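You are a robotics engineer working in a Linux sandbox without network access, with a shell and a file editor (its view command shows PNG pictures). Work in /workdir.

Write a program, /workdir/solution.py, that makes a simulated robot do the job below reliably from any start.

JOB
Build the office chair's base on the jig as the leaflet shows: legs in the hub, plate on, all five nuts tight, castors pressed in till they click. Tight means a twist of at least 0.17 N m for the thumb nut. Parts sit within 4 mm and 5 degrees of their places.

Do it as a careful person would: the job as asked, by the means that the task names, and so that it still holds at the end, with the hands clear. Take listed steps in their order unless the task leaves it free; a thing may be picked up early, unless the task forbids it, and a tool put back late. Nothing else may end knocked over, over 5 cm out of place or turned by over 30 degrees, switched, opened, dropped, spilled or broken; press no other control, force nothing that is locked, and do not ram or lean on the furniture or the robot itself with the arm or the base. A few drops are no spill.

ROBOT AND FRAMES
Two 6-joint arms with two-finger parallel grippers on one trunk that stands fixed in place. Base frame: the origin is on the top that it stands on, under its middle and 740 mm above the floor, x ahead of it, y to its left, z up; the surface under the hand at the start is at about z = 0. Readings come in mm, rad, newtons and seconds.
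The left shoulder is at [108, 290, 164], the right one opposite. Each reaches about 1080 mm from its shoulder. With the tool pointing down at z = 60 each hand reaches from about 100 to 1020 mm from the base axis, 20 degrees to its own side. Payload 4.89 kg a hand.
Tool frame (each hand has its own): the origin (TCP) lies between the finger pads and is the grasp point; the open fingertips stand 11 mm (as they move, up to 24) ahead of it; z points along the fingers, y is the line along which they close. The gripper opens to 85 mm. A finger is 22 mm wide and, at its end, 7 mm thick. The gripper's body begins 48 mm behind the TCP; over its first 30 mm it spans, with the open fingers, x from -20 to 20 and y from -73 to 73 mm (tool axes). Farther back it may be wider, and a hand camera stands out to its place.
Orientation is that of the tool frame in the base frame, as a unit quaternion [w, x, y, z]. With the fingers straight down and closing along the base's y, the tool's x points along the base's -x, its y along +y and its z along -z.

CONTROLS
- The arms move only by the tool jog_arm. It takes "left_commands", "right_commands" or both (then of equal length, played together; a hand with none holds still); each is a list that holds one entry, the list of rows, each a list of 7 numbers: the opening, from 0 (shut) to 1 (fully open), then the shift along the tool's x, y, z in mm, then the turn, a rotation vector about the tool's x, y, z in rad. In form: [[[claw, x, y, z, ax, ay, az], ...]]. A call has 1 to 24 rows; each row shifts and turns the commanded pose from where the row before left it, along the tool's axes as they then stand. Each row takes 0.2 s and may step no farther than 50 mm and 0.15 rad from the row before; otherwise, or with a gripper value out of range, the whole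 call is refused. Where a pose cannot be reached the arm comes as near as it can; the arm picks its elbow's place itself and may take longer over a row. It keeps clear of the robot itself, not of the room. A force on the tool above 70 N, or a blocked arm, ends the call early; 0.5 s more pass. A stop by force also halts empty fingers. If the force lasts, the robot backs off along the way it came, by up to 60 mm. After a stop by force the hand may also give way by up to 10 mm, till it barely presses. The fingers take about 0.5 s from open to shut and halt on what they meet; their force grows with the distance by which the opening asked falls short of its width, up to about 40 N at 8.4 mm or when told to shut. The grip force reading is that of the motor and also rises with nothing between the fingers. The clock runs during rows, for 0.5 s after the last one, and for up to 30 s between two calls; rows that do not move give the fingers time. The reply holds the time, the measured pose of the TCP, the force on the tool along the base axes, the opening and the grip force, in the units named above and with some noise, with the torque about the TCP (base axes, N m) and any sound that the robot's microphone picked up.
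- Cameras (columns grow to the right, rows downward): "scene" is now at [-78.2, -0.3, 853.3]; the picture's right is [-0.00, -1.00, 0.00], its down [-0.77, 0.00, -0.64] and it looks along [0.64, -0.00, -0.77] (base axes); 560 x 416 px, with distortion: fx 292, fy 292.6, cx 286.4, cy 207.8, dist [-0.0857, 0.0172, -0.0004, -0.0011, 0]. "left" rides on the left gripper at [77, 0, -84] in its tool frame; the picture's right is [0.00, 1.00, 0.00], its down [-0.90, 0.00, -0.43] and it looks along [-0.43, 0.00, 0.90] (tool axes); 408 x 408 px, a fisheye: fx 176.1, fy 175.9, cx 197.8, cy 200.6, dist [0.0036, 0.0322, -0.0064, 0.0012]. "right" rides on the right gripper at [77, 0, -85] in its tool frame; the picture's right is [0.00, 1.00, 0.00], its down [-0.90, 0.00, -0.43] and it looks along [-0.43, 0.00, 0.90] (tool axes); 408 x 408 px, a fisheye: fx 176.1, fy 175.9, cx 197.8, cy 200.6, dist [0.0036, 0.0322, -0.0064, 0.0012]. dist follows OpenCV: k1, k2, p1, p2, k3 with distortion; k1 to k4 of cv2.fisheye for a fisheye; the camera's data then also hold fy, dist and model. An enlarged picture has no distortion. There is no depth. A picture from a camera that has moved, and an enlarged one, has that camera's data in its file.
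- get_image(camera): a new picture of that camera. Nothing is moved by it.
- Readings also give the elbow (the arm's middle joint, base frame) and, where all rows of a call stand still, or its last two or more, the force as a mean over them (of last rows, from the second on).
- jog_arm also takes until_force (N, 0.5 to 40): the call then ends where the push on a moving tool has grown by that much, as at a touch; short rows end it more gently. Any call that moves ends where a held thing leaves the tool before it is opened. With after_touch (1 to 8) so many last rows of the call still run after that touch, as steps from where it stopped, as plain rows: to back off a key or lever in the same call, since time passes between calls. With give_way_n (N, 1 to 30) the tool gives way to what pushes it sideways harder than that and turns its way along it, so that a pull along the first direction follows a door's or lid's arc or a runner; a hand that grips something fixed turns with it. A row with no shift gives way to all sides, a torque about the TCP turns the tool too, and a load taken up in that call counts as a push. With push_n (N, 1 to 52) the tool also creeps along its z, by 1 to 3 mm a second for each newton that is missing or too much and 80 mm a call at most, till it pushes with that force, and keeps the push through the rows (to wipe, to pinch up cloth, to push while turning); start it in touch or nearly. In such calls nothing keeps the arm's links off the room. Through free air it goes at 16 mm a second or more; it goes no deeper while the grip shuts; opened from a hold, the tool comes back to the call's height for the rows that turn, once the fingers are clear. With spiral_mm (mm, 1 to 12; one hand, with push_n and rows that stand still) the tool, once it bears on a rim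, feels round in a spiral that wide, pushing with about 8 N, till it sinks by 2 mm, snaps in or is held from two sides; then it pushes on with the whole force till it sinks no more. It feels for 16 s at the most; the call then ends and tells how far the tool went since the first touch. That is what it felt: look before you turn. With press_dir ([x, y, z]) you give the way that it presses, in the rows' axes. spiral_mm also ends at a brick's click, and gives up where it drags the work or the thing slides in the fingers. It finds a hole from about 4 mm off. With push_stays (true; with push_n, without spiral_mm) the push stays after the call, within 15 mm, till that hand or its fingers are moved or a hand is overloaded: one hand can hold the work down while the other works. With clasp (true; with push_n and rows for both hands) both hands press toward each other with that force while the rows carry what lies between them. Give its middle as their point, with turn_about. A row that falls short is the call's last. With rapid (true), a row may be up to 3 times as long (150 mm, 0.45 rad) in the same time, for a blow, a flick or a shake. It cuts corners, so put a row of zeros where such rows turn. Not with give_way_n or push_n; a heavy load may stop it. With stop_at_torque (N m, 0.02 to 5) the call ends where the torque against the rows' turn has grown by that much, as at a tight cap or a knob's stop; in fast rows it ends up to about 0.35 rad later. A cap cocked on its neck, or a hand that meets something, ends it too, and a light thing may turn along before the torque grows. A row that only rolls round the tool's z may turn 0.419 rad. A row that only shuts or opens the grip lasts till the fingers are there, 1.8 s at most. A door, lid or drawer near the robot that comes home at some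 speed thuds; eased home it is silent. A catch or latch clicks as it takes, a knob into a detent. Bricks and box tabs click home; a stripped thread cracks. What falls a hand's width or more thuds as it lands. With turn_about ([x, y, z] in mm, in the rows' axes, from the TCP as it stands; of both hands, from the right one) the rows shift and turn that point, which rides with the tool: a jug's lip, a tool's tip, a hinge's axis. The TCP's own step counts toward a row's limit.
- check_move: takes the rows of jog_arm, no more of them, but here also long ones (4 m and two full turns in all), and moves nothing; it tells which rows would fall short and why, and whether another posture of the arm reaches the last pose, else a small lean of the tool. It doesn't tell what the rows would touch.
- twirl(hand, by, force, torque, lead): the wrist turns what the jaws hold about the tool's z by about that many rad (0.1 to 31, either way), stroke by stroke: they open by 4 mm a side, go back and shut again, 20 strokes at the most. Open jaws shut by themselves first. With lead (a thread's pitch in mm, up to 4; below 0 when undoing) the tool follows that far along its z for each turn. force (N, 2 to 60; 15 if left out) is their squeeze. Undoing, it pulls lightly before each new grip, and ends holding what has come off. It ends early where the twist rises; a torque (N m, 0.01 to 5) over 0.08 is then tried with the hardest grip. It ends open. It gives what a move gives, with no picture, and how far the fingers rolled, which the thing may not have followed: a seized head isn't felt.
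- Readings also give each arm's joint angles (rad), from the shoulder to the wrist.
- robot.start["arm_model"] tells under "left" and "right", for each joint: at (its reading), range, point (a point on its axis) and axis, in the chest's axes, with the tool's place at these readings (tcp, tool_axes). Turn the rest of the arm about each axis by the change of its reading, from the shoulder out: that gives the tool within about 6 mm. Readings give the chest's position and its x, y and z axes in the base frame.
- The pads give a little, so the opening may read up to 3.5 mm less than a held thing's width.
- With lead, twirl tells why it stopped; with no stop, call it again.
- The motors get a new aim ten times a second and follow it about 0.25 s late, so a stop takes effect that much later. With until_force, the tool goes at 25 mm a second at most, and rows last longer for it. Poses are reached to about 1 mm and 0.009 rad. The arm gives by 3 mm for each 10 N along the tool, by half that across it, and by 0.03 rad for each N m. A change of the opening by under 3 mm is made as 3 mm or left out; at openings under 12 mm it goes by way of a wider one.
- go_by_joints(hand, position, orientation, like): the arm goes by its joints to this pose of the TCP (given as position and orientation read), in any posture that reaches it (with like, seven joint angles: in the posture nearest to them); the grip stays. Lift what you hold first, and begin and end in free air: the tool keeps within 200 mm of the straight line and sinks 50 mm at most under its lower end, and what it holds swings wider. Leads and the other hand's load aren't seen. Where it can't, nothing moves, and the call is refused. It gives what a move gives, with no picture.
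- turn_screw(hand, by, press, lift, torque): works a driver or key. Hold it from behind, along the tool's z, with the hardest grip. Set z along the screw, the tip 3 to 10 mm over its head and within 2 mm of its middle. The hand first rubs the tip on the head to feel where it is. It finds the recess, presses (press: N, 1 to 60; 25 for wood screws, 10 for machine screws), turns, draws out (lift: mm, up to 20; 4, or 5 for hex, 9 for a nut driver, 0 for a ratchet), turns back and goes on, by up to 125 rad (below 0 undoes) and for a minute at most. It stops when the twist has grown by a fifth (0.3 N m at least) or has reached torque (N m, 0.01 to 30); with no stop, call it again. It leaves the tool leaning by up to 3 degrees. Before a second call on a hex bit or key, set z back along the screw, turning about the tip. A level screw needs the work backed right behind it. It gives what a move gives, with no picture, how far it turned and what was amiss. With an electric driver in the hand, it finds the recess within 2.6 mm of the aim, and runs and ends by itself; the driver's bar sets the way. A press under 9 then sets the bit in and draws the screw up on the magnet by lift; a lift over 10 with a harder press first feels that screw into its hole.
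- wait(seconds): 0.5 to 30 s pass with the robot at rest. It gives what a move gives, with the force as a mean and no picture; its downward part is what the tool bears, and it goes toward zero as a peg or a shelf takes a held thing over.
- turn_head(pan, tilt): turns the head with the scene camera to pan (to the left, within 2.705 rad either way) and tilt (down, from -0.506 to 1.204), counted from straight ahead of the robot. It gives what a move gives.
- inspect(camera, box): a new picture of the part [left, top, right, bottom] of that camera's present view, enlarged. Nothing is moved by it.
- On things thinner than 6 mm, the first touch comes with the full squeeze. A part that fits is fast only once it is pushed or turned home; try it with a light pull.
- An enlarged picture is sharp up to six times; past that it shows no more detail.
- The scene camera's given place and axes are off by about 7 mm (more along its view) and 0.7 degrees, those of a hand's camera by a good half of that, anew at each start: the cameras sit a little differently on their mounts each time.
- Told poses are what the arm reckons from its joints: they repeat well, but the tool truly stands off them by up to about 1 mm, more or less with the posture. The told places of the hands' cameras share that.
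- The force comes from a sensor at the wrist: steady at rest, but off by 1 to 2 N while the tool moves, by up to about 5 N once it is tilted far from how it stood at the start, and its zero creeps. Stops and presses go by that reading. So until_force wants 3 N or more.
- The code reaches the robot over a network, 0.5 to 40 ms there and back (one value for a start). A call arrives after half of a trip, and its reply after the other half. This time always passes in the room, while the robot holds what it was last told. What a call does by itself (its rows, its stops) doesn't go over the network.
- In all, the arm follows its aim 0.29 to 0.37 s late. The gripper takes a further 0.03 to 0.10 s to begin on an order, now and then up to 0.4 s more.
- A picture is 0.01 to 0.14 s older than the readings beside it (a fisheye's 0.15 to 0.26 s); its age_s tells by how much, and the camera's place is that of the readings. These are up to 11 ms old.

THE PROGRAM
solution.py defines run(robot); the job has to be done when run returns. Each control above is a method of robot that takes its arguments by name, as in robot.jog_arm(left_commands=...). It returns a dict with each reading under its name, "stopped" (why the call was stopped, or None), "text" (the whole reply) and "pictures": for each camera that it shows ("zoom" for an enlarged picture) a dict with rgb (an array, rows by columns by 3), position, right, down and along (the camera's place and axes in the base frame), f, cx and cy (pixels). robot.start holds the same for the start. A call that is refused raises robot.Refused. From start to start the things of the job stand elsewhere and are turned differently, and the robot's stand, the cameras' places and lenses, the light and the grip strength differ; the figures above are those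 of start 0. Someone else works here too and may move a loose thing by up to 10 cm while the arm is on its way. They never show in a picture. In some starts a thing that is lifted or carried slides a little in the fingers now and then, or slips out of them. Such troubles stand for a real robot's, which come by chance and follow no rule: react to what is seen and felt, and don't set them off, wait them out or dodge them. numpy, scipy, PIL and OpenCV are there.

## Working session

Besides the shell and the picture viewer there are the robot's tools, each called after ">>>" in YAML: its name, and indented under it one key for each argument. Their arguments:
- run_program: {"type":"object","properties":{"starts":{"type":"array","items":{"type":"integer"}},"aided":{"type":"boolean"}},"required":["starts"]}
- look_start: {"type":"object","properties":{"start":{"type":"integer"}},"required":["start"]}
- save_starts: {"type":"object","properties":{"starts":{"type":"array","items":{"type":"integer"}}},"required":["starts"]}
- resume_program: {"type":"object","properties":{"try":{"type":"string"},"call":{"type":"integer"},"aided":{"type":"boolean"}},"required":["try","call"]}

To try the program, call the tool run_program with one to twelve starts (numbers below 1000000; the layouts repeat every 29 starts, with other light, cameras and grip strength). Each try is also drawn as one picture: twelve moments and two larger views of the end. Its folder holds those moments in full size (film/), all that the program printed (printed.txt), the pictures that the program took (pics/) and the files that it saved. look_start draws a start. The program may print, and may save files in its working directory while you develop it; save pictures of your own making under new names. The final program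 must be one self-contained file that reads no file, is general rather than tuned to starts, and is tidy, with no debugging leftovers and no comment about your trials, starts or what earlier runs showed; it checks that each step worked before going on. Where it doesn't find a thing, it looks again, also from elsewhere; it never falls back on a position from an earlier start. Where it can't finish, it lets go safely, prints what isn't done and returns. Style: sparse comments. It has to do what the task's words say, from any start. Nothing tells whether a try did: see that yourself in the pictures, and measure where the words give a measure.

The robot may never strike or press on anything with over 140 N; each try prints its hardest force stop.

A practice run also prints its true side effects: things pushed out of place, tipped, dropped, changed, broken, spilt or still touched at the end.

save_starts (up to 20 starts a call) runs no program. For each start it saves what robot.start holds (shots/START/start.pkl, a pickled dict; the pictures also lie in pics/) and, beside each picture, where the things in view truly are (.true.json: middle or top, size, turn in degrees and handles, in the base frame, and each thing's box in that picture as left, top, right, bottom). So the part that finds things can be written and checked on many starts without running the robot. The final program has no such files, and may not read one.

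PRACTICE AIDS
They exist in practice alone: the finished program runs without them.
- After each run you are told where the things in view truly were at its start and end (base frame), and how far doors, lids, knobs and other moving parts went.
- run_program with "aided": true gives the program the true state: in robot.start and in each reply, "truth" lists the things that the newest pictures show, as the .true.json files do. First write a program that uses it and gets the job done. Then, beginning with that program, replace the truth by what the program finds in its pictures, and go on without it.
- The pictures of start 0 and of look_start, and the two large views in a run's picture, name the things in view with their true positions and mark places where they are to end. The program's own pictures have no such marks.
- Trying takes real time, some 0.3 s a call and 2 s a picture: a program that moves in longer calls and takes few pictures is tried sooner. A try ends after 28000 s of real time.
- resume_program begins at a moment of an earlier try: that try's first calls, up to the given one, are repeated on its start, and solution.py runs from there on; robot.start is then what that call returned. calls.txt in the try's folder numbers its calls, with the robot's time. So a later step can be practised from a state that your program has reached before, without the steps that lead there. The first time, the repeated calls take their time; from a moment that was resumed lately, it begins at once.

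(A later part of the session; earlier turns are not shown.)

```bash
cd /workdir/dev; cat src/h_job.py
```

```text
# ---------------------------------------------------------------- handling

# entry: the height over its seat at which a part first meets it; play: the height from which it may be let go;
# focus, radius: what to look at while it is held; twins: turns of it that look nearly alike
Joint = namedtuple("Joint", "entry play focus radius twins", defaults=[[np.eye(4)]])
JOINTS = {LEG: Joint(39, 3.5, (60, 0, -15), 85), PLATE: Joint(10, 3.5, (0, 0, -5), 90), CASTOR: Joint(22, 10, (8, 0, 10), 68),
          NUT: Joint(2, 5, (0, 0, 0), 50, [turn("z", angle) for angle in (0, -15, 15)])}
THREAD = 5.3
TORQUE = 0.26
PULL = 7.0
SEARCH = [(0, 0)] * 2 + [(radius, angle) for radius in (2.5, 4.5) for angle in range(0, 360, 60)]


def name(thing):
    return KINDS[thing.shape].name if thing.shape in KINDS else "leaflet"


def offset(shape, pose, goal):
    """How far a part is from home, measured at the mouth of its seat."""
    mouth = JOINTS[shape].focus[0], 0, 0
    return mouth - carry(inv(pose) @ goal, mouth)


def entered(shape, pose, goal):
    x, y, z = offset(shape, pose, goal)
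    return np.hypot(x, y) < 6 and -7 < z < JOINTS[shape].entry - 4 + 0.3 * lean(pose) and apart(pose, goal)[1] < 22


def seated(shape, pose, goal):
    step, play = untwist(inv(goal) @ pose), JOINTS[shape].play
    straight = np.degrees(norm(step[3:])) < 5 + 200 / shape.radius and (shape is not CASTOR or np.degrees(abs(step[5])) < 3.5)
    return norm(step[:2]) < play and -7 < step[2] < play and straight


class Hands:
    """Looks at, takes, fits and lets go of single things."""

    def __init__(self, robot):
        self.bench = Bench(robot)

    def look_at(self, point, distance, tilt=0):
        """Surveys the bench around a point with whichever camera gets there."""
        nearer = self.bench.nearer_arm(point)
        for arm in (nearer, nearer.other):
            if arm.regard(point, distance, tilt):
                return self.bench.survey(arm)

    def study(self, arm, thing):
        """Measures a loose thing from two sides; tells whether it is still there."""
        bench, kind = self.bench, KINDS[thing.shape]
        arm = next((arm for arm in (arm, arm.other) if arm.regard(thing.centre, kind.distance)), None)
        if arm is None:
            raise Trouble(f"no camera can be brought to the {kind.name}")
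        bench.survey(arm)
        if thing not in bench.things:
            return False
        pictures = [arm.picture(thing.centre, thing.shape.radius + 12)]
        if arm.regard(thing.centre, kind.distance, 30, unlike=pictures[0].eye):
            pictures.append(arm.picture(thing.centre, thing.shape.radius + 12))
        scenery = bench.around(thing)
        found = [fit(thing.shape, thing.pose, pictures, (5, 5, 3, 5, 5, 10), scenery=scenery),
                 bench.recognise(kind, thing.centre, pictures, scenery)]
        if likeliest(found).share < 0.65:
            perched = about(thing.centre, (shift(z=z) @ turn("x", x) @ turn("y", y)
                                           for z, x, y in box(range(-14, 36, 7), range(-24, 25, 8), range(-24, 25, 8))))
            found += [fit(thing.shape, pose, pictures, (5, 5, 5, 7, 7, 10), scenery=scenery)
                      for pose in search(thing.shape, np.array(perched) @ thing.pose, pictures, kind.span / 2, kind.step / 2, scenery)]
        thing.pose, share, evidence = likeliest(found)
        if share < SURE or evidence < kind.evidence * np.sqrt(len(pictures)):
            bench.things.remove(thing)
        elif thing.shape is CASTOR:
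            self.stand_up(thing)
        return thing in bench.things

    def stand_up(self, castor):
        """A castor whose axle is where a socket would hold it stands upright in that socket."""
        for fifth in FIFTHS:
            socket = self.bench.hub.pose @ fifth @ SOCKET
            pose = socket @ turn("z", heading(inv(socket) @ castor.pose))
            offset = carry(castor.pose, AXLE) - carry(pose, AXLE)
            if norm(offset) < 10 and lean(castor.pose) < 20:
                castor.pose = shift(*offset) @ pose

    def glance(self, arm, thing, slack=(1.5, 1.5, 0.1, 0.3, 0.3, 1)):
        """Measures the thing in one picture, with this slack across and along the line of sight; tells whether it is there."""
        picture, scenery = arm.picture(thing.centre, thing.shape.radius + 12), self.bench.around(thing)
        sight = frame(thing.centre, Rotation.align_vectors([unit(thing.centre - picture.eye)], [[0, 0, 1]])[0].as_matrix())
        found = fit(thing.shape, thing.pose, [picture], slack, (3, 1.5, 0.8), scenery, sight)
        if found.share < 0.6:
            found = likeliest([found] + [fit(thing.shape, thing.pose @ twin, [picture], np.maximum(slack, (4, 4, 1, 2, 2, 5)),
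                                             (7, 5, 3, 1.5, 0.8), scenery, sight) for twin in JOINTS[thing.shape].twins])
        if found.share >= SURE:
            thing.pose = found.pose
        return found.share >= SURE

    def approach(self, arm, thing, grasp):
        """Brings the open fingers round the thing, after a last look at where it is."""
        arm.claw, tool = (grasp.width + PLAY) / 85, thing.pose @ grasp.pose
        arm.travel(tool @ shift(z=-BACK))
        if thing.shape in KINDS and not self.glance(arm, thing):
            raise Trouble(f"the {name(thing)} is no longer where it was")
        if arm.line(frame((thing.pose @ grasp.pose)[:3, 3], tool[:3, :3]), stride=5, rest=1, until_force=8):
            arm.back_off()
            raise Trouble(f"the fingers met something by the {name(thing)}")

    def take(self, arm, thing, grasp):
        self.approach(arm, thing, grasp)
        stopped = arm.grip(0)
        arm.load, arm.hold, arm.grasp = thing, inv(grasp.pose), grasp
        if stopped or thing.shape in KINDS and abs(arm.width - grasp.width) > 5:
            arm.let_go()
            raise Trouble(f"the fingers did not close well on the {name(thing)}")

    def lift(self, arm):
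        """Raises the load, after drawing it out from under whatever overhangs it."""
        things, load = without(self.bench.things, arm.load), placed(arm.hold, arm.load.shape.skin())
        start = shift(z=3) @ arm.aim
        asides = [turn("z", angle) @ shift(way) @ turn("z", -angle) for way in (15, 30, 50) for angle in range(0, 360, 30)]
        ways = [[*between(start, aside @ start, np.linspace(0, 1, 6)), *(shift(z=z) @ aside @ start for z in np.linspace(7, BACK - 3, 6))]
                for aside in [np.eye(4), *asides]]
        way = next((way for way in ways if arm.clearance(np.array(way), arm.width, things, load, most=5.0).min() > -2), ways[0])
        if (way is not ways[0] and arm.jog(way[:6], until_force=14) or arm.line(way[-1], stride=5, until_force=14)) and arm.holding:
            thing = arm.let_go()
            raise Trouble(f"the {name(thing)} is caught")
        arm.check_load()

    def measure_hold(self, arm):
        """Finds how the part sits in the fingers, where it may have slid; gives the picture."""
        arm.check_load()
        thing, joint, tool = arm.load, JOINTS[arm.load.shape], arm.pose
        if thing.shape is CASTOR and arm.width < arm.grasp.width - 1.7:
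            raise Trouble("the castor has rolled between the fingers")
        picture = arm.picture(carry(tool @ arm.hold, joint.focus), joint.radius)
        pads = tool @ shift(z=fingertip(arm.width) - 12)

        def fitted(pose, slack):
            return likeliest(fit(thing.shape, pose @ twin, [picture], (1.5, 0.8, *slack), (3, 1.5, 0.8), pivot=pads) for twin in joint.twins)

        found = fitted(tool @ arm.hold, (0.5, 1, 0.3, 5) if thing.shape is NUT else (1.5, 1, thing.shape.radius / 50, 1.5))
        if found.share < 0.65:
            slid = [pads @ shift(x, 0, z) @ turn("y", angle) @ inv(pads) @ tool @ arm.hold
                    for x, z, angle in itertools.product(range(-18, 19, 3), range(-9, 25, 3), range(-24, 25, 4))]
            slid = likeliest(fitted(pose, (1.5, 3, 4, 3)) for pose in search(thing.shape, slid, [picture], 0, 2.5))
            found = slid if slid.share > found.share + 0.12 else found
        if found.share < 0.4:
            raise Trouble(f"the {name(thing)} does not show clearly in the fingers")
        spun = heading(inv(tool @ arm.hold) @ found.pose) if thing.shape is NUT else 0
        thing.pose = found.pose @ turn("z", -spun)
        arm.hold = inv(tool) @ thing.pose
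        return picture

    def efforts(self, arm, poses):
        """The cost of bringing the load to each of these poses, as it now sits in the fingers."""
        grasp = Grasp(inv(arm.hold), arm.width, 0)
        return awkwardness(arm, arm.load.shape, poses, [grasp], without(self.bench.things, arm.load))[:, 0]

    def hover(self, arm, place, height):
        """Holds the part over the place; gives the place as the hand's camera sees it."""
        for _ in range(3):
            before = arm.hold
            arm.travel(shift(z=height) @ place.pose @ inv(arm.hold))
            picture = self.measure_hold(arm)
            if np.max(np.divide(apart(before, arm.hold), (5, 6))) < 1:
                break
            if self.efforts(arm, [place.pose])[0] == np.inf:
                raise Trouble(f"the {name(arm.load)} has slid too far in the fingers")
        base = place.base
        if base is None:
            return place.pose
        scenery = [thing for thing in self.bench.around() if thing.shape is not base.shape]
        pose, _, evidence = fit(base.shape, base.pose, [picture], (1.5, 1.5, 0.1, 0.05, 0.05, 0.3), (3, 1.5, 0.8), scenery,
                                shift(*carry(place.pose, JOINTS[arm.load.shape].focus)))
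        return pose @ inv(base.pose) @ place.pose if evidence > 15 else place.pose

    def set_down(self, arm, place):
        goal = self.hover(arm, place, 30) @ inv(arm.hold)
        arm.line(shift(z=-8) @ goal, stride=3, until_force=4)

    def insert(self, arm, place):
        """Lowers the held part into its seat; feels for the way in where it bears on the rim, and squares it where it jams."""
        shape, goal = arm.load.shape, place.pose
        entry, play, *_ = JOINTS[shape]

        def height():
            arm.check_load()
            return offset(shape, arm.pose @ arm.hold, goal)[2]

        inside = entered(shape, arm.pose @ arm.hold, goal)
        for _ in range(4):
            if inside:
                square = goal @ shift(*offset(shape, arm.pose @ arm.hold, goal))
                if self.efforts(arm, [square, goal]).max() == np.inf:
                    break
                arm.line(square @ inv(arm.hold), stride=2, until_force=15)
            else:
                goal = self.hover(arm, place, entry + 16)
                arm.line(shift(z=entry + 5) @ goal @ inv(arm.hold), rest=1)
            arm.line(shift(z=-3 - height()) @ arm.aim, stride=2.5, until_force=5)
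            if height() > play:
                arm.press(10, spiral_mm=4)
                self.measure_hold(arm)
            if height() <= play or self.bench.clicked:
                return
            inside = entered(shape, arm.pose @ arm.hold, goal)
            if not inside:
                arm.line(shift(z=entry + 16 - height()) @ arm.aim, stride=5)
        if inside:
            arm.let_go()
        raise Trouble(f"the {KINDS[shape].name} does not go into its seat")

    def carry_to(self, arm, thing, grasp, place):
        self.take(arm, thing, grasp)
        self.bench.clicked = False
        if place.base is None:
            self.lift(arm)
            self.set_down(arm, place)
        elif thing.shape is NUT:
            self.lift(arm)
            self.start_thread(arm, place)
        elif not (thing.shape is CASTOR and self.swivel(arm, place)):
            if not entered(thing.shape, thing.pose, place.pose):
                self.lift(arm)
            self.insert(arm, place)
        arm.let_go()
        if self.bench.clicked and thing.shape is CASTOR and place.base is not None:
            thing.loose = False
            raise Trouble("the castor has clicked in early")

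    def swivel(self, arm, place):
        """Turns the held castor to the place, if it stands in that socket already and the hand has room."""
        pose, things = arm.aim @ arm.hold, without(self.bench.things, arm.load)
        angle = heading(inv(pose) @ place.pose)
        for whole in (angle, angle - 360 * np.sign(angle)) * bool(seated(CASTOR, pose @ turn("z", angle), place.pose)):
            turns = about(pose[:3, 3], (turn("z", part) for part in np.linspace(0, whole, int(abs(whole) / 7) + 2)))
            poses = np.array(turns) @ arm.aim
            if abs(np.diff(arm.solve(poses)[0], axis=0)).max() < 0.4 and arm.clearance(poses, arm.width, things).min() > 1:
                arm.jog(poses[1:], rest=1, give_way_n=4)
                return True
        return False

    def holds_fast(self, arm, free):
        """Tries the part that the hand presses on with a light pull; free is what the hand weighed before."""
        arm.line(shift(z=PULL) @ arm.aim, stride=1.5)
        fast = arm.weigh() < free - 2.5
        if fast:
            arm.line(shift(z=-PULL / 2) @ arm.aim, rest=1)
        return fast

    def start_thread(self, arm, place):
        """Turns the held nut back and forth under a light push, here and round about, until the thread has caught."""
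        things = without(self.bench.things, arm.load)
        for radius, angle in SEARCH:
            goal = self.hover(arm, place, 18)
            arm.line(shift(*carry(turn("z", angle), (radius, 0, 6))) @ goal @ inv(arm.hold))
            free = arm.weigh()
            arm.line(shift(z=-10) @ arm.aim, stride=1, until_force=3)
            nut = arm.aim @ arm.hold
            for pace in (6, 4, 2):
                poses = np.array([nut @ turn("z", pace * k) @ inv(arm.hold) for k in (1, 2, 1, 0, -1, -2, -3)])
                if arm.clearance(np.vstack([poses, poses[-1:] @ shift(z=-BACK / 2)]), arm.width + PLAY, things).min() > 0:
                    break
            arm.press(6, poses)
            arm.check_load()
            if self.holds_fast(arm, free):
                return
            arm.line(shift(z=12) @ arm.aim)
        raise Trouble("the thumb nut does not catch the thread")

    def press_home(self, arm):
        """Presses the held castor ever harder, until it has clicked or the fingers slip; tells whether it is fast."""
        bench, top, free = self.bench, arm.pose[2, 3], arm.weigh()
        for force in range(16, 53, 4):
            arm.press(force)
            if bench.clicked or arm.pose[2, 3] < top - 15:
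                break
        arm.press(2)
        return bench.clicked or self.holds_fast(arm, free)

    def twirl(self, arm, angle):
        """Turns the nut between the fingers until it resists or has made this angle; gives why it stopped."""
        rolled, stopped = 0.0, None
        while not stopped and rolled < abs(angle) - 1:
            reply = self.bench.call("twirl", hand=arm.side, by=float(np.sign(angle) * min(31, abs(angle) - rolled)),
< truncated lines 286-391 >
...pot - point))
        while spots and any(bench.missing(kind) for kind in kinds):
            self.look_at(spots.pop(0), 340, tilt)
        self.misses += any(bench.missing(kind) for kind in kinds)

    def fit_leg(self, fifth):
        self.mount(LEGS, [Place(self.bench.hub.pose @ fifth, self.bench.hub)]).loose = False

    def fit_plate(self):
        self.mount(PLATES, [Place(self.bench.hub.pose @ fifth, self.bench.hub) for fifth in FIFTHS]).loose = False

    def fit_nut(self, fifth):
        hub = self.bench.hub.pose
        seat = hub @ fifth @ STUD @ shift(z=3)
        nut = self.mount(NUTS, [Place(seat @ shift(z=THREAD) @ turn("z", angle), Thing(PLATE, hub)) for angle in range(0, 360, 15)])
        self.tighten(nut, seat)
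        nut.loose = False

    def fit_castor(self, fifth):
        """The wheels trail outward as the leaflet draws them, unless no arm can set them so."""
        bench, leg = self.bench, Thing(LEG, self.bench.hub.pose @ fifth)
        if any(thing.shape is CASTOR and not thing.loose and apart(thing.pose, leg.pose @ SOCKET)[0] < 30 for thing in bench.things):
            return
        castor = self.mount(CASTORS, [Place(leg.pose @ SOCKET @ turn("z", angle), leg, SWIVEL_COST * (angle != 0))
                                      for angle in range(0, 360, 30)])
        # A grip on the wheels' flat faces squares the castor up, and it presses hardest.
        others = Counter({(arm, grasp): 10 for arm in bench.arms for grasp in GRASPS[CASTOR] if grasp.width != FLATS})
        seat = Place(castor.pose)
        self.move = cost, _, arm, grasp, _ = plan(bench.arms, bench.things, [castor], [seat], [], self.dislikes + others)
        if cost == np.inf:
            raise Trouble("no hand gets at the castor to press it")
        # Pinched aslant by one wheel, it turns a little under the push; the hand leads by as much.
        lead = -14 * grasp.pose[1, 2] * grasp.pose[0, 1] * grasp.pose[2, 1]
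        self.take(arm, castor, Grasp(turn("z", lead) @ grasp.pose, grasp.width, grasp.cost))
        clicked = self.press_home(arm)
        arm.let_go()
        castor.pose, castor.loose, bench.clicked = seat.pose, not clicked, False
        if not clicked:
            self.dislikes += others
            raise Trouble("the castor did not click")

    def mount(self, kind, goals):
        """Brings a part of this kind to one of the goals, by as many moves as that takes."""
        for _ in range(10):
            if self.bench.reading["time"] > self.deadline:
                break
            move = self.next_move(kind, goals)
            if move is None:
                continue
            _, thing, arm, grasp, place = self.move = move
            final = any(place is goal for goal in goals)
            if not (final and seated(kind.shape, thing.pose, place.pose)):
                self.carry_to(arm, thing, grasp, place)
                if not final:
                    continue
                seen = self.glance(arm, thing, (3, 3, 1.5, 1.5, 1.5, 20 if kind is NUTS else 3))
                place = min(goals, key=lambda goal: apart(goal.pose, thing.pose)[1])
                if not (seen and seated(kind.shape, thing.pose, place.pose)):
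                    raise Trouble(f"the {kind.name} does not lie in its seat")
            thing.pose = shift(*(thing.centre - carry(place.pose, thing.shape.centre))) @ place.pose
            return thing
        raise Trouble(f"no {kind.name} could be brought to its seat")

    def next_move(self, kind, goals):
        """A move of a freshly measured part; None where the bench had to be changed or seen anew first."""
        bench, future = self.bench, Thing(kind.shape, goals[0].pose)
        hindering = sorted((thing for thing in bench.loose() if self.crowds(thing, future) or self.shuts_in(thing, future)),
                           key=lambda thing: -thing.centre[2])
        parts = [thing for thing in hindering if thing.shape is kind.shape][-1:] or bench.loose(kind)
        if not parts:
            self.look_for([kind], goals[0].pose[:3, 3])
            if not bench.loose(kind):
                raise Trouble(f"a {kind.name} is missing")
            return None
        for thing in hindering:
            if thing not in parts:
                return self.put_aside(thing)
        move = self.best_move(bench.things, parts, goals)
        if move.cost > 2.5 * REGRASP_COST and self.make_room(move, parts, goals):
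            return None
        if move.cost == np.inf:
            parts = [thing for thing in parts if thing in bench.things and self.study(bench.nearer_arm(thing.centre), thing)]
            if parts and self.best_move(bench.things, parts, goals).cost == np.inf:
                self.draw_free(parts)
            return None
        if not self.study(move.arm, move.thing):
            return None
        there = [goal for goal in goals if seated(kind.shape, move.thing.pose, goal.pose) and goal.cost < move.cost + 1]
        move = self.best_move(bench.things, [move.thing], there or goals)
        return move if move.cost < np.inf else None

    def best_move(self, things, parts, goals):
        move = plan(self.bench.arms, things, parts, goals, [], self.dislikes)
        if move.cost < REGRASP_COST + 2:
            return move
        stops = self.open_places(parts[0], parts[0].centre, on_board=parts[0].shape is NUT) + self.free_seats(parts, goals[0])
        move = plan(self.bench.arms, things, parts, goals, stops, self.dislikes)
        if move.cost < np.inf or len(parts) == 1:
            return move
        return min((self.best_move(things, [part], goals) for part in parts), key=lambda move: move.cost)

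    def crowds(self, thing, other):
        """Whether the thing is in the other's way or under it."""
        return min(gap(placed(shift(z=z) @ thing.pose, thing.shape.skin()), [other]).min() for z in (0, 15, 30, 45)) < 6

    def shuts_in(self, thing, other):
        """Whether the thing would be much harder to take with the other beside it."""
        if gap(placed(thing.pose, thing.shape.skin()), [other], 130).min() > 120:
            return False
        grasps, fixed = GRASPS[thing.shape], [each for each in self.bench.things if not each.loose]
        now, later = (min(np.min(awkwardness(arm, thing.shape, [thing.pose], grasps, things) + [grasp.cost for grasp in grasps])
                          for arm in self.bench.arms) for things in (fixed, [*fixed, other]))
        return later > max(now + 3, 6)

    def open_places(self, thing, near, at_need=None, on_board=False):
        """Ways to lay the thing steadily, or at need with this side up, on the open table or on the board between the legs."""
        bench, radius = self.bench, thing.shape.radius
        things = bench.around(thing) + [Thing(LEG, bench.hub.pose @ fifth) for fifth in FIFTHS]
        points = carry(bench.jig.pose, box(np.arange(radius - 195, 265 - radius, 25), np.arange(radius - 560, 610 - radius, 25), [0]))
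        room = np.min([gap(np.c_[points + (0, 0, z), 0 * points[:, 0]], things, radius + 70) for z in (6, 40, 75)], axis=0) - radius
        spots = []
        for spacing, k in itertools.product((180, 45), np.argsort(norm(points - near, axis=1) / 15 - room)):
            if len(spots) < 3 and room[k] > 10 and all(norm(points[k] - spot) > spacing for spot in spots):
                spots.append(points[k])
        for fifth in FIFTHS * on_board:
            point = carry(bench.jig.pose @ fifth, (-170, 0, 12))
            if all(norm(other.centre - point) > other.shape.radius + radius + 20 for other in without(bench.loose(), thing)):
                spots.append(point)
        kind = KINDS[thing.shape]
        rests = [resting(thing.shape, up) for up in kind.ups[:kind.steady]]
        rests = [(rest, (carry(rest, thing.shape.centre)[2] / 60) ** 2) for rest in rests]
        if at_need is not None:
            rests.append((resting(thing.shape, at_need), 8))
        return [Place(shift(*spot) @ turn("z", angle) @ rest, cost=0.3 * rank + cost)
                for rank, spot in enumerate(spots) for rest, cost in rests for angle in range(0, 360, 30 if kind is LEGS else 60)]

    def free_seats(self, parts, goal):
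        """Seats in which a leg or a castor can be taken anew; in the goal's own socket a castor has only to be swivelled."""
        bench, shape = self.bench, parts[0].shape
        others = [thing for thing in bench.things if thing.shape in KINDS and [thing] != parts]
        legs = [Thing(LEG, bench.hub.pose @ fifth) for fifth in FIFTHS]
        if shape is LEG:
            return [Place(leg.pose, bench.hub, 2.0) for leg in legs
                    if not any(self.crowds(thing, leg) if thing.loose else norm(thing.centre - leg.centre) < 30 for thing in others)]
        return [Place(leg.pose @ SOCKET @ turn("z", angle), leg, -2.0 if apart(leg.pose @ SOCKET, goal.pose)[0] < 30 else 2.0)
                for leg in legs for angle in range(0, 360, 30)
                if shape is CASTOR and all(apart(thing.pose, leg.pose @ SOCKET)[0] > 30 for thing in others)]

    def put_aside(self, thing):
        bench = self.bench
        if self.study(bench.nearer_arm(thing.centre), thing):
            places = self.open_places(thing, thing.centre, thing.pose[2, :3])
            move = plan(bench.arms, bench.things, [thing], places, [], self.dislikes) if places else None
            if move is None or move.cost == np.inf:
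                return self.draw_free([thing])
            self.move = move
            self.carry_to(move.arm, thing, move.grasp, move.place)

    def draw_free(self, parts):
        """Drags one of these parts, which no grasp fits, into the open."""
        bench = self.bench
        drag, thing = max(((best_drag(bench, thing), thing) for thing in parts), key=lambda pair: pair[0].gain)
        if not drag.gain:
            raise Trouble(f"no hand gets at the {name(thing)}")
        self.drag(*drag[1:])
        thing.pose = shift(*drag.step) @ thing.pose
        self.study(drag.arm, thing)

    def in_the_way(self, goal):
        """The things that the leaflet would run into if it were slid to the goal."""
        leaflet = self.bench.leaflet
        swept = placed(between(leaflet.pose, goal, np.linspace(0, 1, 12)), np.c_[LEAFLET.edges[:, :3], 0 * LEAFLET.edges[:, 0]])
        return [thing for thing in self.bench.around(leaflet)
                if gap(swept.reshape(-1, 4), [thing]).min() < min(5, gap(swept[0], [thing]).min() - 1)]

    def move_leaflet(self, goal):
        for thing in self.in_the_way(goal):
            if thing in self.bench.loose():
                self.put_aside(thing)
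        self.slide_leaflet(goal)

    def make_room(self, move, parts, goals):
        """Slides the leaflet aside or moves a neighbour away where that makes the job much easier."""
        bench = self.bench
        others = without(bench.things, bench.leaflet)
        least, best, best_pose = self.best_move(others, parts, goals).cost, move.cost - REGRASP_COST, None
        for x, y in sorted(itertools.product((0, -25), range(-200, 201, 40)), key=lambda step: abs(step[1]) - 9 * step[0]):
            if best < least + 2 or least == np.inf or x and best_pose is not None:
                break
            pose = shift(*bench.jig.pose[:3, :2] @ (x, y)) @ self.leaflet_home
            met = self.in_the_way(pose)
            if all(thing.loose for thing in met) and self.leaflet_move(pose).cost < np.inf:
                cost = self.best_move([*others, Thing(LEAFLET, pose)], parts, goals).cost + 3 * len(met)
                if cost < best - 1:
                    best, best_pose = cost, pose
        if best_pose is not None:
            self.move_leaflet(best_pose)
            return True
        if move.cost == np.inf:
            points = np.array([goals[0].pose[:3, 3], *(part.centre for part in parts)])
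            neighbours = [thing for thing in bench.loose() if thing not in parts]
            for thing in sorted(neighbours, key=lambda thing: norm(points - thing.centre, axis=1).min())[:4]:
                if self.best_move(without(bench.things, thing), parts, goals).cost < np.inf:
                    self.put_aside(thing)
                    return True
        return False

    def lay_down(self, arm):
        """Lays what the hand holds on an open place, or lowers it where it is if it gets to none."""
        places = self.open_places(arm.load, carry(arm.mirror, (650, -400, 0)), -arm.hold[2, :3])
        with contextlib.suppress(Trouble, ValueError):
            costs = self.efforts(arm, [place.pose for place in places]) + [place.cost for place in places]
            if costs.min() < np.inf and not arm.line(shift(z=25) @ arm.aim, stride=5, until_force=14):
                arm.travel(shift(z=35) @ places[np.argmin(costs)].pose @ inv(arm.hold))
        if arm.holding:
            arm.line(shift(z=-arm.aim[2, 3]) @ arm.aim, stride=3, until_force=4)
            arm.let_go()

    def recover(self):
        """Empties the hands and looks again at where the trouble was."""
        bench, move, self.move = self.bench, self.move, None
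        for arm in bench.arms:
            if arm.load is not None and not arm.load.loose:
                arm.let_go()
            elif arm.holding:
                self.lay_down(arm)
            if arm.load is not None:
                bench.things.remove(arm.load)
                arm.load = None
        if move:
            self.dislikes[move.arm, move.grasp] += 2
            point = move.arm.pose[:3, 3] * (1, 1, 0)
            self.look_at(point, 340)
            self.look_for([kind for kind in KINDS.values() if kind.shape is move.thing.shape], point)

    def attempt(self, label, action, *arguments):
        for _ in range(ATTEMPTS):
            try:
                self.recover()
                action(*arguments)
                self.dislikes, self.move, self.deadline = Counter(), None, self.bench.reading["time"] + PATIENCE
                return True
            except (Trouble, ValueError, IndexError, cv2.error) as trouble:
                print(f"{label}: {trouble}")
        return False

    def tidy_up(self):
        bench = self.bench
        if self.leaflet_home is not None and apart(bench.leaflet.pose, self.leaflet_home)[0] > 15:
            self.move_leaflet(self.leaflet_home)
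        for arm in bench.arms:
            arm.claw = 1.0
            arm.make_way()


def run(robot):
    job = Job(robot)
    steps = job.steps
    while steps:
        # Steps of one kind may be done in any order, so one that keeps failing waits for the others.
        done = next((step for step in steps * ROUNDS if step[1] == steps[0][1] and job.attempt(*step)), None)
        if done is None:
            break
        steps.remove(done)
    if not job.attempt("tidying up", job.tidy_up):
        steps.append(("tidying up",))
    print("Not done: " + ", ".join(step[0] for step in steps) if steps else "The base is built.")
```

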